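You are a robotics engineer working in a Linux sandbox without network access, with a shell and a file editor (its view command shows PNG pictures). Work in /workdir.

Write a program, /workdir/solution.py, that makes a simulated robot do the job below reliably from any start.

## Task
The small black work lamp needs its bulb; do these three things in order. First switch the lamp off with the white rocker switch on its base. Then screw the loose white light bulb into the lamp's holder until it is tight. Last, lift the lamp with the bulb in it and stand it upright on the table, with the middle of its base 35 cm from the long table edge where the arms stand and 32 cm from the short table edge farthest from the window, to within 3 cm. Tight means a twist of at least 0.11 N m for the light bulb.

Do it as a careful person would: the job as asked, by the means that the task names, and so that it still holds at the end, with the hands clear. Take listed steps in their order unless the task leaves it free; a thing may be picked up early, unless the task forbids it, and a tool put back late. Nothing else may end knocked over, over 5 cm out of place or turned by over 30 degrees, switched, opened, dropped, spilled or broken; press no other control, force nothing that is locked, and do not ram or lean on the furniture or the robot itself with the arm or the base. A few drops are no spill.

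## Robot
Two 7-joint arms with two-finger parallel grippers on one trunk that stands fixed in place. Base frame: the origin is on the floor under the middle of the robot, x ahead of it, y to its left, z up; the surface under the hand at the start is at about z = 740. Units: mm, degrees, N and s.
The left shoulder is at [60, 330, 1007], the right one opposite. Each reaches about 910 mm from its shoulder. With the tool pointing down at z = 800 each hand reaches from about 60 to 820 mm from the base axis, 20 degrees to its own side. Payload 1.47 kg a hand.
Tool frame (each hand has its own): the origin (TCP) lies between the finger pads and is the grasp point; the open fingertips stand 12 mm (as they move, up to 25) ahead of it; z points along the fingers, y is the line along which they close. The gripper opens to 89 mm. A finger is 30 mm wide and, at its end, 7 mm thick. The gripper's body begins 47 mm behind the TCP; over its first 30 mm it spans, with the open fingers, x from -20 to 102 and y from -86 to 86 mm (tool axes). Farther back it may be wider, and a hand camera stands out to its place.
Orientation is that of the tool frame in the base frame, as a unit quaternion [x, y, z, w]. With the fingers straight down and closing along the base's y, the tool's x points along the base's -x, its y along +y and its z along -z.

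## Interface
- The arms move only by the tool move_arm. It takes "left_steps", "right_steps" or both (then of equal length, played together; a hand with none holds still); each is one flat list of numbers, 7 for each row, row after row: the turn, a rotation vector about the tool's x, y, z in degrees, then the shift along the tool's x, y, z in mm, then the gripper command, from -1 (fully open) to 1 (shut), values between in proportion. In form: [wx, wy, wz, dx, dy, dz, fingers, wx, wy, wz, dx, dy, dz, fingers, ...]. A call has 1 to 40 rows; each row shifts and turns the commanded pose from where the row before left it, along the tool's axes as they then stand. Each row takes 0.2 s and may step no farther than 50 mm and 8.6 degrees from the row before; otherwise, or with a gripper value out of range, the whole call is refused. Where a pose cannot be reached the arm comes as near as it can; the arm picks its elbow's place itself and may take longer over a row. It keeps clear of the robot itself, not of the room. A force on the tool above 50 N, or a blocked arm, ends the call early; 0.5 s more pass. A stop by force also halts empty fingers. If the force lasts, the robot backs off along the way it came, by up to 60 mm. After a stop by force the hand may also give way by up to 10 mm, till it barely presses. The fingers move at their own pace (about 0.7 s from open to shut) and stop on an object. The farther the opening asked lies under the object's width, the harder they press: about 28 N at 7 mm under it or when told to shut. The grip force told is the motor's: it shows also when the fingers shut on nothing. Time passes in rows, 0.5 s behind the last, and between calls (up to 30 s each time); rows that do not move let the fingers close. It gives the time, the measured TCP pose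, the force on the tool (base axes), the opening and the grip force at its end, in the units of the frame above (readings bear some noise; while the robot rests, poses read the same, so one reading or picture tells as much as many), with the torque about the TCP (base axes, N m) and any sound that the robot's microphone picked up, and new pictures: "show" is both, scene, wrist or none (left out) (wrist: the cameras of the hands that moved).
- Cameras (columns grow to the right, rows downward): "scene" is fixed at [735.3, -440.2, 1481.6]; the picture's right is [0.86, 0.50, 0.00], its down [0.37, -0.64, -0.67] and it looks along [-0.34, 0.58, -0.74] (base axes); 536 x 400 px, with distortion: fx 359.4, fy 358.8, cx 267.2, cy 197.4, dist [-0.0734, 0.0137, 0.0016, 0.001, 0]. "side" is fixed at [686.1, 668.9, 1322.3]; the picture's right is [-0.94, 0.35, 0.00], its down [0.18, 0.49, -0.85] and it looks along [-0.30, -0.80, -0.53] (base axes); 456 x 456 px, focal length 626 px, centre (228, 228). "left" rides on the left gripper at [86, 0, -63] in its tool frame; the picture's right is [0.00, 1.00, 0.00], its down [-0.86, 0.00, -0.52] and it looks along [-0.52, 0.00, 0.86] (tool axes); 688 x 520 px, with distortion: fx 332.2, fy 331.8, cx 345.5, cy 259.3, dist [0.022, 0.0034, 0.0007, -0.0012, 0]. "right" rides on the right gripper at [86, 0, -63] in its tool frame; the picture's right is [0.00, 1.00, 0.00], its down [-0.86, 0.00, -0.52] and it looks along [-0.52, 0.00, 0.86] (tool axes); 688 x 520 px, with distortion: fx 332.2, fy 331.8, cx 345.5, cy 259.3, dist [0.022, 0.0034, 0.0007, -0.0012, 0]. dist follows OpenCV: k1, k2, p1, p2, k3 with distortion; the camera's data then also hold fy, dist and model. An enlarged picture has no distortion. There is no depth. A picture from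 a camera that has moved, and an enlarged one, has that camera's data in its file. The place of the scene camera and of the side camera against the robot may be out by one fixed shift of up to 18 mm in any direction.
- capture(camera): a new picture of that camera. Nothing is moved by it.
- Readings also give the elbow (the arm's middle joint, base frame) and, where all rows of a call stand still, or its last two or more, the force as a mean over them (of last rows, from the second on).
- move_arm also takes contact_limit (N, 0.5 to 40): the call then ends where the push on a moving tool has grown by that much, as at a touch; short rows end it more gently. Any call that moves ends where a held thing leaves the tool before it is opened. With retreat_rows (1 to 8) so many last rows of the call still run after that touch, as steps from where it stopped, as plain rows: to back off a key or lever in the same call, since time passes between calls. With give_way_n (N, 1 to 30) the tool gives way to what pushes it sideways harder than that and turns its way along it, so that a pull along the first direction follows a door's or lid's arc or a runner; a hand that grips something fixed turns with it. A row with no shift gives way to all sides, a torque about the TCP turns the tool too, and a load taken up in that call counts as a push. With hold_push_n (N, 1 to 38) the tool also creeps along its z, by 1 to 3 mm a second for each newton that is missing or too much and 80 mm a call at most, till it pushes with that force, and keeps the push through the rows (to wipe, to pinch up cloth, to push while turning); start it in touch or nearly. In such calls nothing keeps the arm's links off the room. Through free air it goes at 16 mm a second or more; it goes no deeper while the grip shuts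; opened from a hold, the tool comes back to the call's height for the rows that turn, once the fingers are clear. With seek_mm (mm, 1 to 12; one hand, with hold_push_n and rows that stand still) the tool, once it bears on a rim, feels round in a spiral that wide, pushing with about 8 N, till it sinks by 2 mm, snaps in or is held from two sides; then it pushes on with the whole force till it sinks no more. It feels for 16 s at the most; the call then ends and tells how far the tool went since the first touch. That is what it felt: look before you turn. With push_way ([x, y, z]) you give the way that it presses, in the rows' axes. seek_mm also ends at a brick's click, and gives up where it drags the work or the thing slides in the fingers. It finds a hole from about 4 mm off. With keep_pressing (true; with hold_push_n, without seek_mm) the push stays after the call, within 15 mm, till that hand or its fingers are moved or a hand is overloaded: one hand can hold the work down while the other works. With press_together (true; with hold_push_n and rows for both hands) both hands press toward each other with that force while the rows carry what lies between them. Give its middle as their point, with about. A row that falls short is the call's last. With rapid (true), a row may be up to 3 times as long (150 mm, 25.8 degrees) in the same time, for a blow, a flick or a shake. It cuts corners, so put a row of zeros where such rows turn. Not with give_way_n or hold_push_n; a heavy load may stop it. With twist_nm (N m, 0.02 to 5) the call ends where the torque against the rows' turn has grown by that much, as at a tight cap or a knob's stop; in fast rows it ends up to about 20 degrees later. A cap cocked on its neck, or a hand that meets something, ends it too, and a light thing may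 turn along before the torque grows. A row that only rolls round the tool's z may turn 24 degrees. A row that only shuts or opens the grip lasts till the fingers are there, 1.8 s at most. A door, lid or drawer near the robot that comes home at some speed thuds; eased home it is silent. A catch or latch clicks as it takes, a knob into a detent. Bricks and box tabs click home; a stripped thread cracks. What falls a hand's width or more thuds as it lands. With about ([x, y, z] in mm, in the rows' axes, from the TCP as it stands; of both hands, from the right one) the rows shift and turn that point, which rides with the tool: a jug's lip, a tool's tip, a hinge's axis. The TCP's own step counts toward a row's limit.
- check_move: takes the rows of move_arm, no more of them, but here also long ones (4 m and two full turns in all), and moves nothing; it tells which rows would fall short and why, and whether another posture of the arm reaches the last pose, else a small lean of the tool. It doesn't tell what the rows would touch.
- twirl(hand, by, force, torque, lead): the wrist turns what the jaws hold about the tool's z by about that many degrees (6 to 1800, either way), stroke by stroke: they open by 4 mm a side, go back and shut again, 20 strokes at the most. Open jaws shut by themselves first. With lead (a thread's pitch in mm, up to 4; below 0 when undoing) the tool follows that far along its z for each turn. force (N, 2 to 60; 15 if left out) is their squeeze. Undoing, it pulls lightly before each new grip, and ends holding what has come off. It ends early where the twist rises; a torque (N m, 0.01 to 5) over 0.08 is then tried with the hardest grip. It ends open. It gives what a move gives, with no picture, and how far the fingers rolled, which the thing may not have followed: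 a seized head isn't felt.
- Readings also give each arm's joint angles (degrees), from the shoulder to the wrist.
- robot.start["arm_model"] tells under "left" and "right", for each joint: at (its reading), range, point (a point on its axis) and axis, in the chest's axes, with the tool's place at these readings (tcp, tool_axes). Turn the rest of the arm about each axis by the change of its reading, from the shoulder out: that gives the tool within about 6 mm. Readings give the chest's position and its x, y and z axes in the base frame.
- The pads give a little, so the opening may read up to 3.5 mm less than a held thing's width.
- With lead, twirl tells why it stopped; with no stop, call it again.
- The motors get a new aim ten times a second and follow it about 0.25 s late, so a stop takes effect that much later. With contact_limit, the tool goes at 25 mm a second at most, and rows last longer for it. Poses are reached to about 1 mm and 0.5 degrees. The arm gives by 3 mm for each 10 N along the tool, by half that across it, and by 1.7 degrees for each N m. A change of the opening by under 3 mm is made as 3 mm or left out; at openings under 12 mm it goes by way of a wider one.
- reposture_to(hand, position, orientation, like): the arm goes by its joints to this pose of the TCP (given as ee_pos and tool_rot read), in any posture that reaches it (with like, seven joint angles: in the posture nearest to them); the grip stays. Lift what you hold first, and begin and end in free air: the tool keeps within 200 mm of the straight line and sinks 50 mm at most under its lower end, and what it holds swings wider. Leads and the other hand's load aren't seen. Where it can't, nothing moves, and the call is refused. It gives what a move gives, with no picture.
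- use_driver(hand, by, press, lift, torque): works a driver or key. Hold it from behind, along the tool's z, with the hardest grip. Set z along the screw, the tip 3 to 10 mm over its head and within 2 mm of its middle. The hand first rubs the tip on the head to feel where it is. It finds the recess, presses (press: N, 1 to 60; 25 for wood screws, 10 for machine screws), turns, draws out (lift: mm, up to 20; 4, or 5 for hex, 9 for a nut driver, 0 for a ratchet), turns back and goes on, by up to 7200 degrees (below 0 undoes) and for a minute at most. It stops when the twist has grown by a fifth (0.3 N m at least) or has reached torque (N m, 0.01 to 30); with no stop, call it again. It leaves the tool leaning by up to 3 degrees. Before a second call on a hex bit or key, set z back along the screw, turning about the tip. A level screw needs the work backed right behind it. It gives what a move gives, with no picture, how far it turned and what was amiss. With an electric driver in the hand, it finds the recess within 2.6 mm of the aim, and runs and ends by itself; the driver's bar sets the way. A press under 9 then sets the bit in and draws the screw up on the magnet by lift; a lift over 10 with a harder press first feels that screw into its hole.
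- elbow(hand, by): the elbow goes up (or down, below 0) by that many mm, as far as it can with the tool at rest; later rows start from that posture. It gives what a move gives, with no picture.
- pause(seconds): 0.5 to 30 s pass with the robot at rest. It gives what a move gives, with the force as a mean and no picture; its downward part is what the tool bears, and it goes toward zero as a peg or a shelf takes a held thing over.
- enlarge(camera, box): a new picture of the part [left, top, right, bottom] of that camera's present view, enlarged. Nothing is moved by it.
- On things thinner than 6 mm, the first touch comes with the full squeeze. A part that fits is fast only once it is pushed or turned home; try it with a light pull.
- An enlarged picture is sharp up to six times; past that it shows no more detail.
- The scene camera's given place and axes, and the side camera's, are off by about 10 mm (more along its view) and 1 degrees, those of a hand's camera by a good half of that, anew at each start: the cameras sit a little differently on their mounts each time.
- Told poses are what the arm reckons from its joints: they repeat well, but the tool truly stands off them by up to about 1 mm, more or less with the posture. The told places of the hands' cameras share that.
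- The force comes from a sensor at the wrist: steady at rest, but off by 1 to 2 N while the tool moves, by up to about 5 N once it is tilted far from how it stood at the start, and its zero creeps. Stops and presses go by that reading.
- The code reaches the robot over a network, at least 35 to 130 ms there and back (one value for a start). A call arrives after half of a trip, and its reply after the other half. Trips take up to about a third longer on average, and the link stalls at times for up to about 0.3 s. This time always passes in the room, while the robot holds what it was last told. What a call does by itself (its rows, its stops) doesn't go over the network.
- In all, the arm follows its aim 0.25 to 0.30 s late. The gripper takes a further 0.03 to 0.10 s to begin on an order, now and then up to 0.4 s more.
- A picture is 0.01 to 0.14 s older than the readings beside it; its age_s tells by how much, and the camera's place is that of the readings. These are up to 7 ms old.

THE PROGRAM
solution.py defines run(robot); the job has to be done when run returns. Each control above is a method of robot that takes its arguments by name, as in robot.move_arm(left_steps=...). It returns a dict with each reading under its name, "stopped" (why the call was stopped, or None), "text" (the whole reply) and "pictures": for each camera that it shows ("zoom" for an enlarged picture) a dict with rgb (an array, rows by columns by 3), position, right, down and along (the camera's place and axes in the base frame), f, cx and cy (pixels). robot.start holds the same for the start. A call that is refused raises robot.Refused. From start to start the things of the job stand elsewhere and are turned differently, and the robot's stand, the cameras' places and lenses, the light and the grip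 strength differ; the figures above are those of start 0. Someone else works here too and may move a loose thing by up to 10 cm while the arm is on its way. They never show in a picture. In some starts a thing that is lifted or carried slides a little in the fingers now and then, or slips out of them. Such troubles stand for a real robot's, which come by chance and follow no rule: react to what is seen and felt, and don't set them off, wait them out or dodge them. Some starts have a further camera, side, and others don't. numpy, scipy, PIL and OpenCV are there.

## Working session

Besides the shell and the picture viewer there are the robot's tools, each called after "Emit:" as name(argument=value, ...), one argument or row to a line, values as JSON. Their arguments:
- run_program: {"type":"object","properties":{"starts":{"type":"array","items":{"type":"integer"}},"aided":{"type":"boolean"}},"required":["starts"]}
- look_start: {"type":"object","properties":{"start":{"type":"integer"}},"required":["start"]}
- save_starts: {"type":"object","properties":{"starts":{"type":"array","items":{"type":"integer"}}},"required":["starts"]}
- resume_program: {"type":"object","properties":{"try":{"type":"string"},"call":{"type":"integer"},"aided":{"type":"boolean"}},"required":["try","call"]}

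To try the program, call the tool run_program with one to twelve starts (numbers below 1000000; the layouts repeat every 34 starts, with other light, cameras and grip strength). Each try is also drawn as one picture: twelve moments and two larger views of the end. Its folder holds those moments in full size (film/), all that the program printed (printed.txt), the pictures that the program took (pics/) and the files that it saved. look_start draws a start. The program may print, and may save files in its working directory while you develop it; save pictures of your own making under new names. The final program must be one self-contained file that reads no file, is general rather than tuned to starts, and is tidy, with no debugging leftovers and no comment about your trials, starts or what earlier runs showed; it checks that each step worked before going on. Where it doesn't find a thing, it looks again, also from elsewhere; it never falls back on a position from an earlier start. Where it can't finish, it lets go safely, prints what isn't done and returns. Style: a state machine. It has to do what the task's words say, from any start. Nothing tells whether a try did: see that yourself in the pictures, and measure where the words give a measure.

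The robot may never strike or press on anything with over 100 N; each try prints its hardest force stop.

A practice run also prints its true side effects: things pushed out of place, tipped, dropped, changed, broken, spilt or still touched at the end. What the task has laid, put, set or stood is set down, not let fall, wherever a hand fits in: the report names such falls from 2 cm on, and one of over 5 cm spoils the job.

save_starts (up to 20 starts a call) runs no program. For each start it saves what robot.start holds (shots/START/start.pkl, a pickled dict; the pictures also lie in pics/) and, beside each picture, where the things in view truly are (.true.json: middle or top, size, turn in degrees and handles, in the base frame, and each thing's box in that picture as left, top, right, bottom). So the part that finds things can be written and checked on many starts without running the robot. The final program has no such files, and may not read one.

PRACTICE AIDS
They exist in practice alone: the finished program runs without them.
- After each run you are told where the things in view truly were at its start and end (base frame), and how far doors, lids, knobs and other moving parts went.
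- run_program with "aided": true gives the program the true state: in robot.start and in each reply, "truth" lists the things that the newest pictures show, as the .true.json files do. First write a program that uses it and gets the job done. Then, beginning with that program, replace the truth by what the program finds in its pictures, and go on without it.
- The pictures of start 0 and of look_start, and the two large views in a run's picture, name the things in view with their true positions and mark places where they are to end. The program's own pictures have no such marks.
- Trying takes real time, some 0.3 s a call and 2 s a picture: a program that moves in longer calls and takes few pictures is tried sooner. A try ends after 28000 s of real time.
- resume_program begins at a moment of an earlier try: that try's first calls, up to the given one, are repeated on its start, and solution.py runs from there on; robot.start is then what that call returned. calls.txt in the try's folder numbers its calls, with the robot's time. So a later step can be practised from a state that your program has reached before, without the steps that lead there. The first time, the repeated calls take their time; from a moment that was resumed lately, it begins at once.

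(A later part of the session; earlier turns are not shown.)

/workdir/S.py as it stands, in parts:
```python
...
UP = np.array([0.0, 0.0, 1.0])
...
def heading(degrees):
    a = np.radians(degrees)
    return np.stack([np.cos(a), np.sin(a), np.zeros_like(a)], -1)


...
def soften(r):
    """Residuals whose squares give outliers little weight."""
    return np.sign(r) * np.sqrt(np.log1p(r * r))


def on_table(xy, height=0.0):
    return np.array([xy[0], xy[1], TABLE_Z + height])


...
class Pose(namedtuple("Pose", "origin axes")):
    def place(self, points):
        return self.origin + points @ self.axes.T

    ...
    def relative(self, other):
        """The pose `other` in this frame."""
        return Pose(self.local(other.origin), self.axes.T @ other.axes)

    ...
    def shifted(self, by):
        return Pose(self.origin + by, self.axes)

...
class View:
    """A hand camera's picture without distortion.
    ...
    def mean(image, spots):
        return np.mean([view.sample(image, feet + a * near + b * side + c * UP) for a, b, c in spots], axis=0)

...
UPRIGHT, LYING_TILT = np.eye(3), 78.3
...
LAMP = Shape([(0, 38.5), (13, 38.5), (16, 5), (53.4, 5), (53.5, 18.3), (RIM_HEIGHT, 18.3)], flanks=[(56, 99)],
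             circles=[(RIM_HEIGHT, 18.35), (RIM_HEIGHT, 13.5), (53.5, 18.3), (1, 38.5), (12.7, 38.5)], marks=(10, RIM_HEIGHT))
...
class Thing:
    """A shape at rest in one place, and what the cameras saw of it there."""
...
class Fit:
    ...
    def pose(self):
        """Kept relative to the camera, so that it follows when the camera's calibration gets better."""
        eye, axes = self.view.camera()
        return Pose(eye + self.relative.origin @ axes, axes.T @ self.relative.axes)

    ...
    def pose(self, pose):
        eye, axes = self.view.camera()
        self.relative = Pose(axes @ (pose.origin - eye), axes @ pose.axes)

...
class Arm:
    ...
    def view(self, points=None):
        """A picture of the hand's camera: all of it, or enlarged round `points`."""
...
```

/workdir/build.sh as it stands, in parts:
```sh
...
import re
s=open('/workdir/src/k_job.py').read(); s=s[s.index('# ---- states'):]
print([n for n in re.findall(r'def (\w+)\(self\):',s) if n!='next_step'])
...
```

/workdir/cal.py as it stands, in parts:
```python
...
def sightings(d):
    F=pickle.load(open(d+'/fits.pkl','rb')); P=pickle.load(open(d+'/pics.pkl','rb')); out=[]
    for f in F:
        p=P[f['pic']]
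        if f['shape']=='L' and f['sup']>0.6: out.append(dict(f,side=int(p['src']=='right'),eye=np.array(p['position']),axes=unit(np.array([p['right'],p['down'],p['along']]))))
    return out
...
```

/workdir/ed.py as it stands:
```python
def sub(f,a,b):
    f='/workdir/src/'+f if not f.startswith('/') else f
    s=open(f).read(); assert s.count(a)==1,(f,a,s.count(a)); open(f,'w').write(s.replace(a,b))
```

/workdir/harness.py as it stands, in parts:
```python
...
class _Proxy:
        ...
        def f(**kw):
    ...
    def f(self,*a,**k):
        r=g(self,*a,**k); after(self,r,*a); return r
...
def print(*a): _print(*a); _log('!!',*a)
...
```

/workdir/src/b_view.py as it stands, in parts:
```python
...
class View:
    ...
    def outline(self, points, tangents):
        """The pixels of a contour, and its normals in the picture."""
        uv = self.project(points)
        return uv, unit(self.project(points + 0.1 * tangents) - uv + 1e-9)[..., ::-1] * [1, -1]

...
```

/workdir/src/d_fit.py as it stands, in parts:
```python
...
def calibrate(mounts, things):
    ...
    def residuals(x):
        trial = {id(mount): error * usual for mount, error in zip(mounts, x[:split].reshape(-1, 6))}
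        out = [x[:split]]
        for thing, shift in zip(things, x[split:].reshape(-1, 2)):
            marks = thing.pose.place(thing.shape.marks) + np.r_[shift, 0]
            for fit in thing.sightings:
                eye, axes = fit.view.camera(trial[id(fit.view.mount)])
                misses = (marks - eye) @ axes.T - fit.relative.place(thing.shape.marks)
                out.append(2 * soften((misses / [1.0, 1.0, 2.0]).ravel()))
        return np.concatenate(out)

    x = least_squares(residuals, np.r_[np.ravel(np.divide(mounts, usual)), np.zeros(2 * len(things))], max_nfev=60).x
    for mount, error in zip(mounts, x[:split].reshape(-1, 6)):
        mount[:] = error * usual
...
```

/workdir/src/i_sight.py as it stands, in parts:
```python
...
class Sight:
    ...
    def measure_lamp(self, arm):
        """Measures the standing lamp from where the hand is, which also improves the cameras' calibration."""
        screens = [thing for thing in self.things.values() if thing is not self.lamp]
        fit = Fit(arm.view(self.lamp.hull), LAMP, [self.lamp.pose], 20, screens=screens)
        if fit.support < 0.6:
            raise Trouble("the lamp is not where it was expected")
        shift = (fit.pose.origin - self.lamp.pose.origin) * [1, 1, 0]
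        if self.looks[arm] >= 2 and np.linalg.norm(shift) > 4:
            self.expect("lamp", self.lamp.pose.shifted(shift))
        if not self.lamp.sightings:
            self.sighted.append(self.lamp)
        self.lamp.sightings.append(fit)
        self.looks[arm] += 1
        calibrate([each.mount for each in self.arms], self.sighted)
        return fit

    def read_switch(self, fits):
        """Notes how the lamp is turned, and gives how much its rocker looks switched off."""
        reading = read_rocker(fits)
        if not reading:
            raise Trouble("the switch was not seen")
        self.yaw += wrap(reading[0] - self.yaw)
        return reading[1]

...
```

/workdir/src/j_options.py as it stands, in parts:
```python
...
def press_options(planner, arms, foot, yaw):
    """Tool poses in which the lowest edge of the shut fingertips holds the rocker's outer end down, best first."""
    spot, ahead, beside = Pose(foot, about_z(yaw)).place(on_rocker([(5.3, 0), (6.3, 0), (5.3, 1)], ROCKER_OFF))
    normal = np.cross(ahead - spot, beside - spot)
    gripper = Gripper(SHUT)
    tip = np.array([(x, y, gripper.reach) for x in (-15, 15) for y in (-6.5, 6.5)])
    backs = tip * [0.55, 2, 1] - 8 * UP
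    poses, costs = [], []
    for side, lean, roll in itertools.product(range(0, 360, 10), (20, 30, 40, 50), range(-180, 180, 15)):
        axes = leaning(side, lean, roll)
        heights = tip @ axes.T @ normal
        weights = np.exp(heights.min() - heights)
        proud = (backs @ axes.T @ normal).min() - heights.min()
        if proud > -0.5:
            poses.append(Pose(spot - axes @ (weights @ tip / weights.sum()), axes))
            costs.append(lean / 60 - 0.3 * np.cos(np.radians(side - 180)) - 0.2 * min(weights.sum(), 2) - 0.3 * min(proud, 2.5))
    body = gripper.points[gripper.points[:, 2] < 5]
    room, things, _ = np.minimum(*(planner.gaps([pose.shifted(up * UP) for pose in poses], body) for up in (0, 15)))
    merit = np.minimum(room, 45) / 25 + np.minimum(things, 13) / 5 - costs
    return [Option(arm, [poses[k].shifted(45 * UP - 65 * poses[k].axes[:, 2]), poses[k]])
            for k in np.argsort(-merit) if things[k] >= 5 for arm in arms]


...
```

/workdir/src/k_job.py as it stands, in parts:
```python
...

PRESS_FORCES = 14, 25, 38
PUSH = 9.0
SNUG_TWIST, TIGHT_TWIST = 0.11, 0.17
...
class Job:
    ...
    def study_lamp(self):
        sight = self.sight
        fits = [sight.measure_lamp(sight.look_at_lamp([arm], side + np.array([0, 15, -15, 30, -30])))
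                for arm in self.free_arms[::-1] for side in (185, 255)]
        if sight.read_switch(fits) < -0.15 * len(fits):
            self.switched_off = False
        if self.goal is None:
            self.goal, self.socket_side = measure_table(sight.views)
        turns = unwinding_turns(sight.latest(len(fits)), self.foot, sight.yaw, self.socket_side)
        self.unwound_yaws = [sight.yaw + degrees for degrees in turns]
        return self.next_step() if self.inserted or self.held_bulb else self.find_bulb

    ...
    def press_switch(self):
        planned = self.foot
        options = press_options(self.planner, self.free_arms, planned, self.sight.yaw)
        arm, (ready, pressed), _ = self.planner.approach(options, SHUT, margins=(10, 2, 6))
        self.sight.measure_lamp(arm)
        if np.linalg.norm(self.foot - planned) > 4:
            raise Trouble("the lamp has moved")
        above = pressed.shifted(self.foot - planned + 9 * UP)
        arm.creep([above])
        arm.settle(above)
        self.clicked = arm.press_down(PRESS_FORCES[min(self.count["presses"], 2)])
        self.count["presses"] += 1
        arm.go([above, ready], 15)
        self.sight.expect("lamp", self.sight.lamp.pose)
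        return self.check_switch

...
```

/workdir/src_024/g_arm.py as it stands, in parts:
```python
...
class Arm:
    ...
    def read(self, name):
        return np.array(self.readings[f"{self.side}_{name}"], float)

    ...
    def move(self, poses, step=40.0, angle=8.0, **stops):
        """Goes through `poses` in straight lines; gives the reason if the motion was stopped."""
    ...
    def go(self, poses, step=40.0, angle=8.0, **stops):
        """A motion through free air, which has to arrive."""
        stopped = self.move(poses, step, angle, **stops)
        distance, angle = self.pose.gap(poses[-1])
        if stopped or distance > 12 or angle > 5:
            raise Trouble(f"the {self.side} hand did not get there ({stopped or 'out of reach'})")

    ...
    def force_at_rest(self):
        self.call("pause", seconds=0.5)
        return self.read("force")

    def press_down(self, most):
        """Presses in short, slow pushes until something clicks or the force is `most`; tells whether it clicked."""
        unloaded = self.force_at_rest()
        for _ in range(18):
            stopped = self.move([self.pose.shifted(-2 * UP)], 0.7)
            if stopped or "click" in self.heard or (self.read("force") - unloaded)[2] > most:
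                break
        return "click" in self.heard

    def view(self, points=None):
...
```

```bash
cd /workdir && cat > cal2.py <<'E'
import sys,glob,pickle; import S; from S import *; from cal import sightings
from types import SimpleNamespace as NS
class V:
    def __init__(s,e,a,m): s.told_eye,s.told_axes,s.mount=e,a,m
    camera=View.camera
def make(loss,usual,scale=(1,1,2.)):
    usual=np.array(usual)
    def calibrate(mounts, things):
        split = 6 * len(mounts)
        def residuals(x):
            trial = {id(mount): error * usual for mount, error in zip(mounts, x[:split].reshape(-1, 6))}
            out = [x[:split]]
            for thing, shift in zip(things, x[split:].reshape(-1, 2)):
                marks = thing.pose.place(thing.shape.marks) + np.r_[shift, 0]
                for fit in thing.sightings:
                    eye, axes = fit.view.camera(trial[id(fit.view.mount)])
                    misses = (marks - eye) @ axes.T - fit.relative.place(thing.shape.marks)
                    out.append(loss((misses / scale).ravel()))
            return np.concatenate(out)
        r = least_squares(residuals, np.r_[np.ravel(np.divide(mounts, usual)), np.zeros(2 * len(things))], max_nfev=60); x=r.x
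        for mount, error in zip(mounts, x[:split].reshape(-1, 6)): mount[:] = error * usual
        for thing, shift in zip(things, x[split:].reshape(-1, 2)): thing.pose = thing.pose.shifted(np.r_[shift, 0])
    return calibrate
U=[4,4,10,.008,.008,.008]
l1=lambda r:np.sign(r)*np.sqrt(2*(np.sqrt(1+r*r)-1))
M={'old':make(lambda r:2*soften(r),U),'lin2':make(lambda r:2*r,U),'l1':make(lambda r:2*l1(r),U),'l1b':make(lambda r:2*l1(r),[5,5,10,.012,.012,.012]),'lin1.5b':make(lambda r:1.5*r,[5,5,10,.012,.012,.012])}
D=[]
for d in sorted(glob.glob('runs/0[12]*')):
    try: ss=[s for s in sightings(d) if s['state'] in('study_lamp','press_switch')][:5]
    except Exception as e: continue
    if len(ss)==5 and ss[4]['state']=='press_switch' and ss[0]['truth']: D.append((d,ss))
pickle.dump(D,open('/tmp/cal2.pkl','wb')); print(len(D))
for name,cal in M.items():
    E=[]
    for d,ss in D:
        mounts=[np.zeros(6),np.zeros(6)]; T=on_table(ss[0]['truth']['centre']); th=Thing(LAMP,Pose(T+[3,-4,0],UPRIGHT))
        for k,s in enumerate(ss):
            v=V(s['eye'],s['axes'],mounts[s['side']]); f=NS(view=v,relative=Pose(*s['rel']))
            if k==4:
                e,a=v.camera(); pre=(e+f.relative.origin@a-th.pose.origin)[:2]
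            th.sightings.append(f); cal(mounts,[th])
        res=max(np.abs(f.view.camera()[0]+f.relative.place(LAMP.marks)@f.view.camera()[1]-th.pose.place(LAMP.marks)).max() for f in th.sightings)
        E.append((np.linalg.norm((th.pose.origin-T)[:2]),np.linalg.norm(pre),res))
    E=np.array(E); print(name,'mean',E.mean(0).round(2),'max',E.max(0).round(2),[D[k][0][5:] for k in E.argmax(0)])
E
python cal2.py
```

```text
50
old mean [1.02 1.19 0.9 ] max [2.87 4.8  3.73] ['027_start10228', '027_start10231', '027_start10231']
lin2 mean [1.   1.14 0.77] max [2.48 2.79 1.59] ['027_start10228', '025_start4005', '027_start10231']
l1 mean [1.01 1.14 0.81] max [2.61 2.81 2.03] ['027_start10228', '025_start4005', '027_start10231']
l1b mean [1.01 1.13 0.76] max [2.61 2.87 2.02] ['027_start10228', '025_start4005', '027_start10231']
lin1.5b mean [1.   1.14 0.77] max [2.48 2.85 1.58] ['027_start10228', '025_start4005', '027_start10231']
```

```bash
cd /workdir && python - <<'E'
from ed import sub
sub('d_fit.py',"""                out.append(2 * soften((misses / [1.0, 1.0, 2.0]).ravel()))
        return np.concatenate(out)

    x = least_squares(residuals, np.r_[np.ravel(np.divide(mounts, usual)), np.zeros(2 * len(things))], max_nfev=60).x
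""","""                out.append(np.ravel(misses / [0.5, 0.5, 1.0]))
        return np.concatenate(out)

    guess = np.r_[np.ravel(np.divide(mounts, usual)), np.zeros(2 * len(things))]
    x = least_squares(residuals, guess, loss="soft_l1", f_scale=2.0, max_nfev=60).x
""")
sub('i_sight.py',"np.linalg.norm(shift) > 4:","np.linalg.norm(shift) > 6:")
sub('k_job.py',"np.linalg.norm(self.foot - planned) > 4:","np.linalg.norm(self.foot - planned) > 8:")
sub('g_arm.py','''    def press_down(self, most):
        """Presses in short, slow pushes until something clicks or the force is `most`; tells whether it clicked."""
        unloaded = self.force_at_rest()
        for _ in range(18):
            stopped = self.move([self.pose.shifted(-2 * UP)], 0.7)
            if stopped or "click" in self.heard or (self.read("force") - unloaded)[2] > most:
                break
        return "click" in self.heard
''','''    def press_down(self, most, drag):
        """Presses in short, slow pushes until something clicks or the force is `most`, and tells whether it clicked.

        The hand is steered so that it also pulls sideways, by `drag` for each newton. It ends where it began.
        """
        unloaded, felt, pushes = self.force_at_rest(), np.zeros(3), []
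        while len(pushes) < 20 and felt[2] < most and "click" not in self.heard:
            pushes.append(np.clip(0.2 * (felt + felt[2] * drag), -1.5, 1.5) * [1, 1, 0] - 2 * UP)
            if self.move([self.pose.shifted(pushes[-1])], 0.7):
                break
            felt = self.read("force") - unloaded
        clicked = "click" in self.heard
        self.move([self.pose.shifted(-sum(pushes))], 8)
        return clicked
''')
sub('k_job.py','''        self.clicked = arm.press_down(PRESS_FORCES[min(self.count["presses"], 2)])
        self.count["presses"] += 1
        arm.go([above, ready], 15)
''','''        self.clicked = arm.press_down(PRESS_FORCES[min(self.count["presses"], 2)], OUTWARD_DRAG * heading(self.sight.yaw))
        self.count["presses"] += 1
        arm.go([ready], 15)
''')
sub('k_job.py',"PRESS_FORCES = 14, 25, 38\n","PRESS_FORCES, OUTWARD_DRAG = (14, 25, 38), 0.3\n")
sub('k_job.py','''        if sight.read_switch(fits) < -0.15 * len(fits):
            self.switched_off = False
''','''        offness = sight.read_switch(fits) / len(fits)
        if self.count["presses"] and abs(offness) > 0.15:
            self.switched_off = offness > 0
''')
sub('j_options.py',"[(5.3, 0), (6.3, 0), (5.3, 1)]","[(6, 0), (7, 0), (6, 1)]")
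E
cat runs/027_start10228/printed.txt | head; grep -n "unit(" src/*.py | wc -l; grep -n "Warn" -r runs/02*/printed.txt | head
```

```text
solution.py:28: RuntimeWarning: invalid value encountered in divide
  return v / np.linalg.norm(v, axis=-1, keepdims=True)
The job is done.
19
runs/027_start10228/printed.txt:1:solution.py:28: RuntimeWarning: invalid value encountered in divide
```

```bash
cd /workdir && python - <<'E'
from ed import sub
sub('a_base.py',"return v / np.linalg.norm(v, axis=-1, keepdims=True)","return v / np.maximum(np.linalg.norm(v, axis=-1, keepdims=True), 1e-12)")
sub('b_view.py'," - uv + 1e-9)"," - uv)")
E
./build.sh; python pl.py "range(34)" 2>&1 | cut -c1-170 | head -40
```

```text
Not done: switching the lamp off, screwing the bulb in, standing the lamp at its place.
 0 | press l 1/0 room25 0s L20/300/2 | pick r 1/0 room73 0s L20/240/240 | str l 17/16 room63 1s 20/280/110 | carry l 23/144 room22 2s L55/169>231 w151 SHORT30
 1 | press l 1/0 room99 0s L20/190/143 | pick r 1/0 room100 0s L20/240/240 | str l 3/2 room58 0s 20/300/140 | carry l 1/0 room83 0s L55/180>180 w16 
 2 | press l 1/0 room36 0s L20/90/43 | pick r 1/0 room69 0s L20/240/240 | str l 15/14 room59 1s 20/270/110 | carry r 12/109 room46 1s L55/173>257 w152 SHORT9
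 3 | press l 1/0 room87 0s L20/170/37 | pick r 1/0 room114 0s L20/240/240 | str l 1/0 room91 0s 20/290/140 | carry l 1/0 room71 0s L55/181>179 w-27 
 4 | press l 1/0 room116 0s L20/170/217 | pick r 2/1 room103 0s L20/240/240 | str l 111/110 room76 3s 20/150/80 | carry l 1/0 room72 0s L55/180>180 w-22 
 5 | press l 1/0 room75 0s L20/160/293 | pick l 1/0 room113 0s L20/240/240 | str l 3/2 room97 0s 20/300/140 | carry r 2/1 room81 0s L55/170>190 w44 
 6 | press l 1/0 room100 0s L20/200/67 | pick r 1/0 room118 0s L20/240/240 | str l 3/2 room95 0s 20/300/140 | carry l 1/0 room88 0s L55/193>167 w-51 
 7 | press l 1/0 room79 0s L20/160/207 | pick r 1/0 room39 0s L20/240/240 | str l 29/28 room30 1s 20/290/140 | carry l 1/0 room55 0s L55/180>180 w-14 
 8 | press l 1/0 room92 0s L20/240/302 | pick r 1/0 room66 0s L20/240/240 | str l 1/0 room58 0s 20/290/140 | carry r 42/53 room48 2s L55/216>124 w-144 
 9 | press r 2/1 room45 0s L20/240/107 | pick r 1/0 room47 0s L20/240/240 | str l 9/8 room45 1s 20/260/110 | carry l 5/4 room55 0s L55/226>154 w-97 
10 | press l 1/0 room112 0s L20/170/37 | pick r 1/0 room79 0s L20/240/240 | str l 43/42 room72 1s 20/250/80 | carry l 1/0 room91 0s L55/180>180 w-20 
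11 | press r 2/1 room44 0s L20/270/137 | pick l 1/0 room97 0s L20/240/240 | str l 3/2 room46 0s 20/300/140 | carry r 72/89 room109 3s L55/222>138 w-151 SHORT8
12 | press r 2/1 room127 0s L20/130/177 | pick r 1/0 room62 0s L20/240/240 | str l 1/0 room49 0s 20/280/140 | carry l 1/0 room100 0s L55/180>180 w-8 
13 | press r 2/1 room22 0s L40/240/138 | pick r 1/0 room36 0s L20/240/240 | str r 58/57 room62 2s 30/200/60 | carry l 50/89 room44 3s L55/226>134 w-168 SHORT16
14 | press l 1/0 room63 0s L20/160/293 | pick l 1/0 room70 0s L20/240/240 | str l 88/87 room53 3s 20/280/60 | carry r 2/1 room58 0s L55/157>203 w71 
15 | press l 1/0 room173 0s L50/170/260 | pick r 1/0 room115 0s L20/240/240 | str l 36/35 room129 1s 20/280/140 | carry r 1/0 room127 0s L55/210>150 w-86 
16 | press r 2/1 room51 0s L20/270/137 | pick r 1/0 room96 0s L20/240/240 | str l 1/0 room65 0s 20/290/140 | carry l 37/48 room103 2s L55/243>137 w-154 
17 | press l 1/0 room59 0s L20/170/123 | pick r 1/0 room118 0s L20/240/240 | str l 3/2 room90 0s 20/300/140 | carry l 1/0 room65 0s L55/158>202 w69 
18 | press l 5/4 room29 0s L20/100/38 | pick l 1/0 room72 0s L20/240/240 | str l 15/14 room61 1s 20/280/110 | carry l 19/152 room38 1s L55/183>247 w161 SHORT37
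19 | press r 2/1 room48 0s L30/260/143 | pick l 2/1 room80 0s L20/240/240 | str l 1/0 room53 0s 20/290/140 | carry r 46/61 room33 2s L55/216>104 w-160 
20 | press l 1/0 room96 0s L20/180/313 | pick r 1/0 room113 0s L20/240/240 | str l 3/2 room73 0s 20/300/140 | carry l 1/0 room101 0s L55/166>193 w52 
21 | press r 4/3 room60 0s L30/270/153 | pick r 1/0 room110 0s L20/240/240 | str l 2/1 room95 0s 20/280/140 | carry l 27/44 room59 1s L55/240>120 w-172 
22 | press l 1/0 room72 0s L20/170/303 | pick r 1/0 room59 0s L20/240/240 | str l 13/12 room45 0s 20/260/110 | carry l 1/0 room68 0s L55/162>198 w62 
23 | press r 2/1 room30 0s L40/240/138 | pick r 1/0 room51 0s L20/240/240 | str r 34/33 room47 1s 20/200/80 | carry l 58/89 room59 3s L55/223>137 w-156 SHORT11
24 | press l 1/0 room93 0s L20/190/323 | pick r 1/0 room112 0s L20/240/240 | str l 3/2 room84 0s 20/300/140 | carry l 1/0 room70 0s L55/180>180 w14 
25 | press l 1/0 room82 0s L20/180/313 | pick r 1/0 room84 0s L20/240/240 | str l 1/0 room48 0s 20/290/140 | carry l 1/0 room82 0s L55/164>196 w58 
26 | press r 2/1 room39 0s L20/200/262 | pick r 1/0 room23 0s L20/240/240 | str r 19/18 room46 1s 30/190/60 | carry l 2/1 room41 0s L55/222>138 w-109 
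27 | press l 1/0 room30 0s L50/190/280 | pick r 1/0 room72 0s L20/240/240 | str l 16/15 room62 1s 20/280/110 | carry l 1/12 room16 0s L55/174>226 w76 
28 | press r 2/1 room45 0s L40/270/180 | pick r 1/0 room18 0s L20/240/240 | str r 14/13 room55 1s 20/190/60 | carry r 1/0 room64 0s L55/180>180 w-26 
29 | press l 3/2 room53 0s L50/230/300 | pick r 2/1 room28 0s L20/240/240 | str r 12/11 room48 1s 20/190/60 | carry r 1/0 room74 0s L55/180>180 w-16 
30 | press r 2/1 room35 0s L50/190/100 | pick r 1/0 room67 0s L20/240/240 | str l 17/16 room57 1s 20/280/110 | carry l 1/4 room13 0s L55/166>214 w73 
31 | press l 31/30 room27 1s L20/100/38 | pick l 2/1 room43 0s L20/240/240 | str l 30/29 room41 1s 20/250/80 | carry r 4/109 room29 0s L55/170>260 w164 SHORT14
32 | press l 1/0 room50 0s L20/90/317 | pick r 1/0 room22 0s L20/240/240 | str r 11/10 room52 0s 20/200/80 | carry r 1/0 room73 0s L55/172>188 w40 
33 | press l 1/0 room111 0s L20/240/302 | pick r 1/0 room104 0s L20/240/240 | str l 3/2 room80 0s 20/300/140 | carry l 13/12 room100 1s L55/258>142 w-141 
```

Emit:
run_program(
  starts=[10229,10231,10218,10202,10200,10219,10230,10232],
  aided=true,
)

```text
start 10229: the program ran to its end; ended at 516 s after 323 calls; force stops 0; side effects: none; picture: runs/028_start10229/film.png
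truly, at the start (base frame, mm): lamp switch middle [664.0, -32.0, 758.0], turned to 10.0 degrees (shut -10.0, open 10.0); work lamp middle [688.0, -26.0, 790.0], turned -81.0 degrees; table corner top [630.0, -20.0, 740.0], turned -90.0 degrees; light bulb middle [600.0, 0.0, 792.0], turned -90.0 degrees; lamp plug middle [630.0, 284.0, 806.0], turned 0.0 degrees; lamp cord middle [618.0, 146.0, 746.0]; tester switch middle [662.0, -305.0, 771.0], turned to -10.0 degrees (shut -10.0, open 10.0); memory stick middle [627.0, -151.0, 744.0], turned 8.0 degrees; power button middle [821.0, 17.0, 1073.0], slid to -0.0 (shut 0.0, open 2.0); speed dial middle [664.0, -354.0, 777.0], turned to 0.0 degrees (shut 0.0, open 270.0); memory stick middle [635.0, -121.0, 744.0], turned -1.0 degrees; fan speed button middle [817.0, -14.0, 1073.0], slid to -0.0 (shut 0.0, open 2.0); memory stick middle [627.0, -90.0, 744.0], turned -10.0 degrees; fan tester middle [675.0, -352.0, 758.0], turned -90.0 degrees; bit case lid middle [749.0, 286.0, 759.0], turned to -0.0 degrees (shut 0.0, open 150.0); reset button middle [822.0, -37.0, 1074.0], slid to -0.0 (shut 0.0, open 2.0)
truly, at the end (base frame, mm): lamp switch middle [603.0, 15.0, 758.0], turned to -10.0 degrees (shut -10.0, open 10.0); work lamp middle [628.0, 15.0, 790.0], turned -95.0 degrees; table corner top [630.0, -20.0, 740.0], turned -90.0 degrees; front spare board slot left latch middle [583.0, -560.0, 796.0], turned to 35.0 degrees (shut 0.0, open 35.0); rear spare board slot left latch middle [597.0, -565.0, 797.0], turned to 0.0 degrees (shut 0.0, open 35.0); processor middle [600.0, -465.0, 746.0], turned -82.0 degrees; lamp plug middle [630.0, 284.0, 806.0], turned 0.0 degrees; chip tray middle [600.0, -465.0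, 743.0], turned -82.0 degrees; memory module middle [597.0, -635.0, 804.0], turned -90.0 degrees; speed dial middle [664.0, -354.0, 777.0], turned to 0.0 degrees (shut 0.0, open 270.0); coin cell clip middle [663.0, -581.0, 793.0], turned to 0.0 degrees (shut 0.0, open 35.0); coin cell middle [675.0, -581.0, 790.0], turned -90.0 degrees; block battery middle [675.0, -402.0, 753.0], turned -90.0 degrees; tester switch middle [662.0, -305.0, 771.0], turned to -10.0 degrees (shut -10.0, open 10.0); socket plate middle [650.0, -635.0, 792.0], turned to -0.0 degrees (shut 0.0, open 110.0); fan tester middle [675.0, -352.0, 758.0], turned -90.0 degrees
truly, parts that move: lamp switch turns from -10 (shut) to 10 (open) degrees: 10 at the start, -10 to 10 on the way, -10 at the end; tester switch turns from -10 (shut) to 10 (open) degrees: -10 at the start, -10 to -10 on the way, -10 at the end; power button slides from 0 (shut) to 2 (open) mm: -0 at the start, -0 to -0 on the way, -0 at the end; speed dial turns from 0 (shut) to 270 (open) degrees: 0 at the start, 0 to 0 on the way, 0 at the end; fan speed button slides from 0 (shut) to 2 (open) mm: -0 at the start, -0 to -0 on the way, -0 at the end; bit case lid turns from 0 (shut) to 150 (open) degrees: -0 at the start, -0 to -0 on the way, -0 at the end; reset button slides from 0 (shut) to 2 (open) mm: -0 at the start, -0 to -0 on the way, -0 at the end; front radiator screw turns from 720 (shut) to 0 (open) degrees: 720 at the start, 720 to 720 on the way, 720 at the end
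The job is done.

start 10231: the program ran to its end; ended at 513 s after 265 calls; force stops 0; side effects: none; picture: runs/028_start10231/film.png
truly, at the start (base frame, mm): lamp switch middle [722.0, 113.0, 758.0], turned to 10.0 degrees (shut -10.0, open 10.0); work lamp middle [698.0, 108.0, 790.0], turned 99.0 degrees; table corner top [630.0, -70.0, 740.0], turned -90.0 degrees; light bulb middle [600.0, -50.0, 792.0], turned -90.0 degrees; memory stick middle [627.0, -140.0, 744.0], turned -10.0 degrees; lamp plug middle [630.0, 234.0, 806.0], turned 0.0 degrees; memory stick middle [627.0, -201.0, 744.0], turned 8.0 degrees; memory stick middle [635.0, -171.0, 744.0], turned -1.0 degrees; fan speed button middle [817.0, -64.0, 1073.0], slid to -0.0 (shut 0.0, open 2.0); reset button middle [822.0, -87.0, 1074.0], slid to -0.0 (shut 0.0, open 2.0)
truly, at the end (base frame, mm): lamp switch middle [608.0, -22.0, 758.0], turned to -10.0 degrees (shut -10.0, open 10.0); work lamp middle [626.0, -39.0, 790.0], turned -137.0 degrees; table corner top [630.0, -70.0, 740.0], turned -90.0 degrees; front spare board slot left latch middle [583.0, -610.0, 796.0], turned to 35.0 degrees (shut 0.0, open 35.0); rear spare board slot left latch middle [597.0, -615.0, 797.0], turned to 0.0 degrees (shut 0.0, open 35.0); speed dial middle [664.0, -404.0, 777.0], turned to 0.0 degrees (shut 0.0, open 270.0); processor middle [600.0, -515.0, 746.0], turned -82.0 degrees; chip tray middle [600.0, -515.0, 743.0], turned -82.0 degrees; tester switch middle [662.0, -355.0, 771.0], turned to -10.0 degrees (shut -10.0, open 10.0); lamp plug middle [630.0, 234.0, 806.0], turned 0.0 degrees; block battery middle [675.0, -452.0, 753.0], turned -90.0 degrees;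 fan tester middle [675.0, -402.0, 758.0], turned -90.0 degrees; memory module middle [597.0, -685.0, 804.0], turned -90.0 degrees; coin cell clip middle [663.0, -631.0, 793.0], turned to 0.0 degrees (shut 0.0, open 35.0); coin cell middle [675.0, -631.0, 790.0], turned -90.0 degrees; socket plate middle [650.0, -685.0, 792.0], turned to -0.0 degrees (shut 0.0, open 110.0)
truly, parts that move: lamp switch turns from -10 (shut) to 10 (open) degrees: 10 at the start, -10 to 10 on the way, -10 at the end; fan speed button slides from 0 (shut) to 2 (open) mm: -0 at the start, -0 to -0 on the way, -0 at the end; reset button slides from 0 (shut) to 2 (open) mm: -0 at the start, -0 to -0 on the way, -0 at the end; power button slides from 0 (shut) to 2 (open) mm: -0 at the start, -0 to -0 on the way, -0 at the end; bit case lid turns from 0 (shut) to 150 (open) degrees: -0 at the start, -0 to -0 on the way, -0 at the end; tester switch turns from -10 (shut) to 10 (open) degrees: -10 at the start, -10 to -10 on the way, -10 at the end; speed dial turns from 0 (shut) to 270 (open) degrees: 0 at the start, 0 to 0 on the way, 0 at the end; case fan rotor turns from 0 (shut) to 360 (open) degrees: -0 at the start, -0 to -0 on the way, -0 at the end
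The job is done.

start 10218: the program ran to its end; ended at 460 s after 229 calls; force stops 0; side effects: none; picture: runs/028_start10218/film.png
truly, at the start (base frame, mm): lamp switch middle [591.0, 171.0, 758.0], turned to 10.0 degrees (shut -10.0, open 10.0); work lamp middle [567.0, 164.0, 790.0], turned 102.0 degrees; table corner top [530.0, -20.0, 740.0], turned -90.0 degrees; lamp plug middle [530.0, 284.0, 806.0], turned 0.0 degrees; light bulb middle [500.0, 0.0, 792.0], turned -90.0 degrees; reset button middle [722.0, -37.0, 1074.0], slid to -0.0 (shut 0.0, open 2.0); fan speed button middle [717.0, -14.0, 1073.0], slid to -0.0 (shut 0.0, open 2.0); lamp cord middle [557.0, 197.0, 751.0]; power button middle [721.0, 17.0, 1073.0], slid to -0.0 (shut 0.0, open 2.0); memory stick middle [527.0, -90.0, 744.0], turned -10.0 degrees; memory stick middle [527.0, -151.0, 744.0], turned 8.0 degrees; memory stick middle [535.0, -121.0, 744.0], turned -1.0 degrees; bit case lid middle [649.0, 286.0, 759.0], turned to -0.0 degrees (shut 0.0, open 150.0); front radiator screw middle [778.0, -132.0, 989.0], turned to 720.0 degrees (shut 720.0, open 0.0); bit case middle [648.0, 286.0, 748.0], turned -50.0 degrees; tester switch middle [562.0, -305.0, 771.0], turned to -10.0 degrees (shut -10.0, open 10.0)
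truly, at the end (base frame, mm): lamp switch middle [514.0, 31.0, 758.0], turned to -10.0 degrees (shut -10.0, open 10.0); work lamp middle [532.0, 15.0, 790.0], turned -136.0 degrees; table corner top [530.0, -20.0, 740.0], turned -90.0 degrees; lamp plug middle [530.0, 284.0, 806.0], turned 0.0 degrees; speed dial middle [564.0, -354.0, 777.0], turned to 0.0 degrees (shut 0.0, open 270.0); processor middle [500.0, -465.0, 746.0], turned -82.0 degrees; chip tray middle [500.0, -465.0, 743.0], turned -82.0 degrees; memory module middle [497.0, -635.0, 804.0], turned -90.0 degrees; coin cell middle [575.0, -581.0, 790.0], turned -90.0 degrees; block battery middle [575.0, -402.0, 753.0], turned -90.0 degrees; tester switch middle [562.0, -305.0, 771.0], turned to -10.0 degrees (shut -10.0, open 10.0); fan tester middle [575.0, -352.0, 758.0], turned -90.0 degrees; socket plate middle [550.0, -635.0, 792.0], turned to -0.0 degrees (shut 0.0, open 110.0); spare mainboard middle [555.0, -635.0, 803.0], turned -90.0 degrees; lever catch middle [529.0, -673.0, 795.0], slid to 0.0 (shut 0.0, open 8.0); socket lever middle [548.0, -667.0, 792.0], turned to -0.0 degrees (shut 0.0, open 110.0)
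truly, parts that move: lamp switch turns from -10 (shut) to 10 (open) degrees: 10 at the start, -10 to 10 on the way, -10 at the end; reset button slides from 0 (shut) to 2 (open) mm: -0 at the start, -0 to -0 on the way, -0 at the end; fan speed button slides from 0 (shut) to 2 (open) mm: -0 at the start, -0 to -0 on the way, -0 at the end; power button slides from 0 (shut) to 2 (open) mm: -0 at the start, -0 to -0 on the way, -0 at the end; bit case lid turns from 0 (shut) to 150 (open) degrees: -0 at the start, -0 to -0 on the way, -0 at the end; front radiator screw turns from 720 (shut) to 0 (open) degrees: 720 at the start, 720 to 720 on the way, 720 at the end; tester switch turns from -10 (shut) to 10 (open) degrees: -10 at the start, -10 to -10 on the way, -10 at the end; speed dial turns from 0 (shut) to 270 (open) degrees: 0 at the start, 0 to 0 on the way, 0 at the end
lift_lamp: the lamp slid in the fingers
The job is done.

start 10202: the program ran to its end; ended at 510 s after 236 calls; force stops 0; side effects: none; picture: runs/028_start10202/film.png
truly, at the start (base frame, mm): lamp switch middle [693.0, 106.0, 758.0], turned to 10.0 degrees (shut -10.0, open 10.0); work lamp middle [671.0, 96.0, 790.0], turned 111.0 degrees; table corner top [630.0, -70.0, 740.0], turned -90.0 degrees; light bulb middle [600.0, -50.0, 792.0], turned -90.0 degrees; lamp plug middle [630.0, 234.0, 806.0], turned 0.0 degrees; memory stick middle [627.0, -140.0, 744.0], turned -10.0 degrees; memory stick middle [627.0, -201.0, 744.0], turned 8.0 degrees; memory stick middle [635.0, -171.0, 744.0], turned -1.0 degrees; fan speed button middle [817.0, -64.0, 1073.0], slid to -0.0 (shut 0.0, open 2.0); reset button middle [822.0, -87.0, 1074.0], slid to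 -0.0 (shut 0.0, open 2.0); tester switch middle [662.0, -355.0, 771.0], turned to -10.0 degrees (shut -10.0, open 10.0); power button middle [821.0, -33.0, 1073.0], slid to -0.0 (shut 0.0, open 2.0); lamp cord middle [662.0, 138.0, 749.0]; speed dial middle [664.0, -404.0, 777.0], turned to 0.0 degrees (shut 0.0, open 270.0); fan tester middle [675.0, -402.0, 758.0], turned -90.0 degrees
truly, at the end (base frame, mm): lamp switch middle [610.0, -20.0, 758.0], turned to -10.0 degrees (shut -10.0, open 10.0); work lamp middle [629.0, -37.0, 790.0], turned -137.0 degrees; table corner top [630.0, -70.0, 740.0], turned -90.0 degrees; front spare board slot left latch middle [583.0, -610.0, 796.0], turned to 35.0 degrees (shut 0.0, open 35.0); rear spare board slot left latch middle [597.0, -615.0, 797.0], turned to 0.0 degrees (shut 0.0, open 35.0); speed dial middle [664.0, -404.0, 777.0], turned to 0.0 degrees (shut 0.0, open 270.0); processor middle [600.0, -515.0, 746.0], turned -82.0 degrees; chip tray middle [600.0, -515.0, 743.0], turned -82.0 degrees; tester switch middle [662.0, -355.0, 771.0], turned to -10.0 degrees (shut -10.0, open 10.0); lamp plug middle [630.0, 234.0, 806.0], turned 0.0 degrees; block battery middle [675.0, -452.0, 753.0], turned -90.0 degrees; fan tester middle [675.0, -402.0, 758.0], turned -90.0 degrees; memory module middle [597.0, -685.0, 804.0], turned -90.0 degrees; coin cell clip middle [663.0, -631.0, 793.0], turned to 0.0 degrees (shut 0.0, open 35.0); coin cell middle [675.0, -631.0, 790.0], turned -90.0 degrees; socket plate middle [650.0, -685.0, 792.0], turned to -0.0 degrees (shut 0.0, open 110.0)
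truly, parts that move: lamp switch turns from -10 (shut) to 10 (open) degrees: 10 at the start, -10 to 10 on the way, -10 at the end; fan speed button slides from 0 (shut) to 2 (open) mm: -0 at the start, -0 to -0 on the way, -0 at the end; reset button slides from 0 (shut) to 2 (open) mm: -0 at the start, -0 to -0 on the way, -0 at the end; tester switch turns from -10 (shut) to 10 (open) degrees: -10 at the start, -10 to -10 on the way, -10 at the end; power button slides from 0 (shut) to 2 (open) mm: -0 at the start, -0 to -0 on the way, -0 at the end; speed dial turns from 0 (shut) to 270 (open) degrees: 0 at the start, 0 to 0 on the way, 0 at the end; bit case lid turns from 0 (shut) to 150 (open) degrees: -0 at the start, -0 to -0 on the way, -0 at the end; case fan rotor turns from 0 (shut) to 360 (open) degrees: -0 at the start, -0 to -0 on the way, -0 at the end
The job is done.

start 10200: the program ran to its end; ended at 376 s after 202 calls; force stops 0; side effects: none; picture: runs/028_start10200/film.png
truly, at the start (base frame, mm): lamp switch middle [586.0, 141.0, 758.0], turned to 10.0 degrees (shut -10.0, open 10.0); work lamp middle [564.0, 130.0, 790.0], turned 112.0 degrees; table corner top [580.0, -70.0, 740.0], turned -90.0 degrees; light bulb middle [550.0, -50.0, 792.0], turned -90.0 degrees; memory stick middle [577.0, -140.0, 744.0], turned -10.0 degrees; fan speed button middle [767.0, -64.0, 1073.0], slid to -0.0 (shut 0.0, open 2.0); reset button middle [772.0, -87.0, 1074.0], slid to -0.0 (shut 0.0, open 2.0); memory stick middle [585.0, -171.0, 744.0], turned -1.0 degrees; memory stick middle [577.0, -201.0, 744.0], turned 8.0 degrees; power button middle [771.0, -33.0, 1073.0], slid to -0.0 (shut 0.0, open 2.0); lamp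 plug middle [580.0, 234.0, 806.0], turned 0.0 degrees; tester switch middle [612.0, -355.0, 771.0], turned to -10.0 degrees (shut -10.0, open 10.0); speed dial middle [614.0, -404.0, 777.0], turned to 0.0 degrees (shut 0.0, open 270.0); lamp cord middle [570.0, 170.0, 749.0]; fan tester middle [625.0, -402.0, 758.0], turned -90.0 degrees
truly, at the end (base frame, mm): lamp switch middle [578.0, 0.0, 758.0], turned to -10.0 degrees (shut -10.0, open 10.0); work lamp middle [580.0, -24.0, 790.0], turned 180.0 degrees; table corner top [580.0, -70.0, 740.0], turned -90.0 degrees; speed dial middle [614.0, -404.0, 777.0], turned to 0.0 degrees (shut 0.0, open 270.0); front spare board slot left latch middle [533.0, -610.0, 796.0], turned to 35.0 degrees (shut 0.0, open 35.0); rear spare board slot left latch middle [547.0, -615.0, 797.0], turned to 0.0 degrees (shut 0.0, open 35.0); processor middle [550.0, -515.0, 746.0], turned -82.0 degrees; tester switch middle [612.0, -355.0, 771.0], turned to -10.0 degrees (shut -10.0, open 10.0); chip tray middle [550.0, -515.0, 743.0], turned -82.0 degrees; block battery middle [625.0, -452.0, 753.0], turned -90.0 degrees; fan tester middle [625.0, -402.0, 758.0], turned -90.0 degrees; lamp plug middle [580.0, 234.0, 806.0], turned 0.0 degrees; coin cell clip middle [613.0, -631.0, 793.0], turned to 0.0 degrees (shut 0.0, open 35.0); memory module middle [547.0, -685.0, 804.0], turned -90.0 degrees; coin cell middle [625.0, -631.0, 790.0], turned -90.0 degrees; socket plate middle [600.0, -685.0, 792.0], turned to -0.0 degrees (shut 0.0, open 110.0)
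truly, parts that move: lamp switch turns from -10 (shut) to 10 (open) degrees: 10 at the start, -10 to 10 on the way, -10 at the end; fan speed button slides from 0 (shut) to 2 (open) mm: -0 at the start, -0 to -0 on the way, -0 at the end; reset button slides from 0 (shut) to 2 (open) mm: -0 at the start, -0 to -0 on the way, -0 at the end; power button slides from 0 (shut) to 2 (open) mm: -0 at the start, -0 to -0 on the way, -0 at the end; tester switch turns from -10 (shut) to 10 (open) degrees: -10 at the start, -10 to -10 on the way, -10 at the end; speed dial turns from 0 (shut) to 270 (open) degrees: 0 at the start, 0 to 0 on the way, 0 at the end; bit case lid turns from 0 (shut) to 150 (open) degrees: -0 at the start, -0 to -0 on the way, -0 at the end; socket plate turns from 0 (shut) to 110 (open) degrees: -0 at the start, -0 to -0 on the way, -0 at the end
The job is done.

start 10219: the program ran to its end; ended at 417 s after 202 calls; force stops 1, the hardest at 50 N; side effects: none; picture: runs/028_start10219/film.png
truly, at the start (base frame, mm): lamp switch middle [581.0, 16.0, 758.0], turned to 10.0 degrees (shut -10.0, open 10.0); work lamp middle [558.0, 25.0, 790.0], turned 63.0 degrees; table corner top [530.0, -120.0, 740.0], turned -90.0 degrees; light bulb middle [500.0, -100.0, 792.0], turned -90.0 degrees; lamp plug middle [530.0, 184.0, 806.0], turned 0.0 degrees; reset button middle [722.0, -137.0, 1074.0], slid to -0.0 (shut 0.0, open 2.0); memory stick middle [527.0, -251.0, 744.0], turned 8.0 degrees; fan speed button middle [717.0, -113.0, 1073.0], slid to -0.0 (shut 0.0, open 2.0); memory stick middle [535.0, -220.0, 744.0], turned -1.0 degrees; memory stick middle [527.0, -190.0, 744.0], turned -10.0 degrees;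 power button middle [721.0, -83.0, 1073.0], slid to -0.0 (shut 0.0, open 2.0); front radiator screw middle [778.0, -232.0, 989.0], turned to 720.0 degrees (shut 720.0, open 0.0); tester switch middle [562.0, -405.0, 771.0], turned to -10.0 degrees (shut -10.0, open 10.0); speed dial middle [564.0, -454.0, 777.0], turned to 0.0 degrees (shut 0.0, open 270.0); fan tester middle [575.0, -452.0, 758.0], turned -90.0 degrees; lamp cord middle [514.0, 54.0, 747.0]
truly, at the end (base frame, mm): lamp switch middle [505.0, -87.0, 758.0], turned to -10.0 degrees (shut -10.0, open 10.0); work lamp middle [530.0, -84.0, 790.0], turned -87.0 degrees; table corner top [530.0, -120.0, 740.0], turned -90.0 degrees; speed dial middle [564.0, -454.0, 777.0], turned to 0.0 degrees (shut 0.0, open 270.0); tester switch middle [562.0, -405.0, 771.0], turned to -10.0 degrees (shut -10.0, open 10.0); fan tester middle [575.0, -452.0, 758.0], turned -90.0 degrees; block battery middle [575.0, -501.0, 753.0], turned -90.0 degrees; processor middle [500.0, -565.0, 746.0], turned -82.0 degrees; chip tray middle [500.0, -565.0, 743.0], turned -82.0 degrees; lamp plug middle [530.0, 184.0, 806.0], turned 0.0 degrees; memory stick middle [527.0, -251.0, 744.0], turned 8.0 degrees; coin cell clip middle [563.0, -681.0, 793.0], turned to 0.0 degrees (shut 0.0, open 35.0); coin cell middle [575.0, -681.0, 790.0], turned -90.0 degrees; front radiator screw middle [778.0, -232.0, 989.0], turned to 720.0 degrees (shut 720.0, open 0.0); memory stick middle [535.0, -220.0, 744.0], turned -1.0 degrees; memory module middle [497.0, -735.0, 804.0], turned -90.0 degrees
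truly, parts that move: lamp switch turns from -10 (shut) to 10 (open) degrees: 10 at the start, -10 to 10 on the way, -10 at the end; reset button slides from 0 (shut) to 2 (open) mm: -0 at the start, -0 to -0 on the way, -0 at the end; fan speed button slides from 0 (shut) to 2 (open) mm: -0 at the start, -0 to -0 on the way, -0 at the end; power button slides from 0 (shut) to 2 (open) mm: -0 at the start, -0 to -0 on the way, -0 at the end; front radiator screw turns from 720 (shut) to 0 (open) degrees: 720 at the start, 720 to 720 on the way, 720 at the end; tester switch turns from -10 (shut) to 10 (open) degrees: -10 at the start, -10 to -10 on the way, -10 at the end; speed dial turns from 0 (shut) to 270 (open) degrees: 0 at the start, 0 to 0 on the way, 0 at the end; front radiator rotor turns from 0 (shut) to 360 (open) degrees: -0 at the start, -0 to -0 on the way, -0 at the end
The job is done.

start 10230: the program ran to its end; ended at 379 s after 202 calls; force stops 0; side effects: none; picture: runs/028_start10230/film.png
truly, at the start (base frame, mm): lamp switch middle [563.0, 160.0, 758.0], turned to 10.0 degrees (shut -10.0, open 10.0); work lamp middle [569.0, 136.0, 790.0], turned -170.0 degrees; table corner top [580.0, -70.0, 740.0], turned -90.0 degrees; lamp plug middle [580.0, 234.0, 806.0], turned 0.0 degrees; light bulb middle [550.0, -50.0, 792.0], turned -90.0 degrees; lamp cord middle [554.0, 193.0, 747.0]; fan speed button middle [767.0, -64.0, 1073.0], slid to -0.0 (shut 0.0, open 2.0); memory stick middle [577.0, -140.0, 744.0], turned -10.0 degrees; reset button middle [772.0, -87.0, 1074.0], slid to -0.0 (shut 0.0, open 2.0); power button middle [771.0, -33.0, 1073.0], slid to -0.0 (shut 0.0, open 2.0); memory stick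 middle [585.0, -171.0, 744.0], turned -1.0 degrees; memory stick middle [577.0, -201.0, 744.0], turned 8.0 degrees; bit case lid middle [699.0, 236.0, 759.0], turned to -0.0 degrees (shut 0.0, open 150.0); bit case middle [698.0, 236.0, 748.0], turned -50.0 degrees
truly, at the end (base frame, mm): lamp switch middle [562.0, -19.0, 758.0], turned to -10.0 degrees (shut -10.0, open 10.0); work lamp middle [580.0, -36.0, 790.0], turned -138.0 degrees; table corner top [580.0, -70.0, 740.0], turned -90.0 degrees; speed dial middle [614.0, -404.0, 777.0], turned to 0.0 degrees (shut 0.0, open 270.0); processor middle [550.0, -515.0, 746.0], turned -82.0 degrees; tester switch middle [612.0, -355.0, 771.0], turned to -10.0 degrees (shut -10.0, open 10.0); chip tray middle [550.0, -515.0, 743.0], turned -82.0 degrees; block battery middle [625.0, -452.0, 753.0], turned -90.0 degrees; fan tester middle [625.0, -402.0, 758.0], turned -90.0 degrees; lamp plug middle [580.0, 234.0, 806.0], turned 0.0 degrees; memory module middle [547.0, -685.0, 804.0], turned -90.0 degrees; coin cell middle [625.0, -631.0, 790.0], turned -90.0 degrees; socket plate middle [600.0, -685.0, 792.0], turned to -0.0 degrees (shut 0.0, open 110.0); spare mainboard middle [605.0, -685.0, 803.0], turned -90.0 degrees; lever catch middle [579.0, -723.0, 795.0], slid to 0.0 (shut 0.0, open 8.0); socket lever middle [598.0, -717.0, 792.0], turned to -0.0 degrees (shut 0.0, open 110.0)
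truly, parts that move: lamp switch turns from -10 (shut) to 10 (open) degrees: 10 at the start, -10 to 10 on the way, -10 at the end; fan speed button slides from 0 (shut) to 2 (open) mm: -0 at the start, -0 to -0 on the way, -0 at the end; reset button slides from 0 (shut) to 2 (open) mm: -0 at the start, -0 to -0 on the way, -0 at the end; power button slides from 0 (shut) to 2 (open) mm: -0 at the start, -0 to -0 on the way, -0 at the end; bit case lid turns from 0 (shut) to 150 (open) degrees: -0 at the start, -0 to -0 on the way, -0 at the end; tester switch turns from -10 (shut) to 10 (open) degrees: -10 at the start, -10 to -10 on the way, -10 at the end; speed dial turns from 0 (shut) to 270 (open) degrees: 0 at the start, 0 to 0 on the way, 0 at the end; socket plate turns from 0 (shut) to 110 (open) degrees: -0 at the start, -0 to -0 on the way, -0 at the end
The job is done.

start 10232: the program ran to its end; ended at 515 s after 321 calls; force stops 0; side effects: none; picture: runs/028_start10232/film.png
truly, at the start (base frame, mm): lamp switch middle [628.0, -10.0, 758.0], turned to 10.0 degrees (shut -10.0, open 10.0); work lamp middle [646.0, -27.0, 790.0], turned -137.0 degrees; table corner top [580.0, -70.0, 740.0], turned -90.0 degrees; light bulb middle [550.0, -50.0, 792.0], turned -90.0 degrees; lamp plug middle [580.0, 234.0, 806.0], turned 0.0 degrees; fan speed button middle [767.0, -63.0, 1073.0], slid to -0.0 (shut 0.0, open 2.0); reset button middle [772.0, -87.0, 1074.0], slid to -0.0 (shut 0.0, open 2.0); power button middle [771.0, -33.0, 1073.0], slid to -0.0 (shut 0.0, open 2.0); lamp cord middle [593.0, 118.0, 746.0]; memory stick middle [577.0, -140.0, 744.0], turned -10.0 degrees; memory stick middle [577.0, -201.0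, 744.0], turned 8.0 degrees; memory stick middle [585.0, -170.0, 744.0], turned -1.0 degrees
truly, at the end (base frame, mm): lamp switch middle [562.0, -17.0, 758.0], turned to -10.0 degrees (shut -10.0, open 10.0); work lamp middle [580.0, -34.0, 790.0], turned -138.0 degrees; table corner top [580.0, -70.0, 740.0], turned -90.0 degrees; speed dial middle [614.0, -404.0, 777.0], turned to 0.0 degrees (shut 0.0, open 270.0); processor middle [550.0, -515.0, 746.0], turned -82.0 degrees; tester switch middle [612.0, -355.0, 771.0], turned to -10.0 degrees (shut -10.0, open 10.0); chip tray middle [550.0, -515.0, 743.0], turned -82.0 degrees; block battery middle [625.0, -451.0, 753.0], turned -90.0 degrees; fan tester middle [625.0, -402.0, 758.0], turned -90.0 degrees; lamp plug middle [580.0, 234.0, 806.0], turned 0.0 degrees; coin cell clip middle [613.0, -631.0, 793.0], turned to 0.0 degrees (shut 0.0, open 35.0); memory module middle [547.0, -685.0, 804.0], turned -90.0 degrees; coin cell middle [625.0, -631.0, 790.0], turned -90.0 degrees; socket plate middle [600.0, -685.0, 792.0], turned to -0.0 degrees (shut 0.0, open 110.0); spare mainboard middle [605.0, -685.0, 803.0], turned -90.0 degrees; lever catch middle [579.0, -723.0, 795.0], slid to 0.0 (shut 0.0, open 8.0)
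truly, parts that move: lamp switch turns from -10 (shut) to 10 (open) degrees: 10 at the start, -10 to 10 on the way, -10 at the end; fan speed button slides from 0 (shut) to 2 (open) mm: -0 at the start, -0 to -0 on the way, -0 at the end; reset button slides from 0 (shut) to 2 (open) mm: -0 at the start, -0 to -0 on the way, -0 at the end; power button slides from 0 (shut) to 2 (open) mm: -0 at the start, -0 to -0 on the way, -0 at the end; bit case lid turns from 0 (shut) to 150 (open) degrees: -0 at the start, -0 to -0 on the way, -0 at the end; tester switch turns from -10 (shut) to 10 (open) degrees: -10 at the start, -10 to -10 on the way, -10 at the end; speed dial turns from 0 (shut) to 270 (open) degrees: 0 at the start, 0 to 0 on the way, 0 at the end; front computer slot right latch turns from 0 (shut) to 35 (open) degrees: 0 at the start, 0 to 0 on the way, 0 at the end
The job is done.
```

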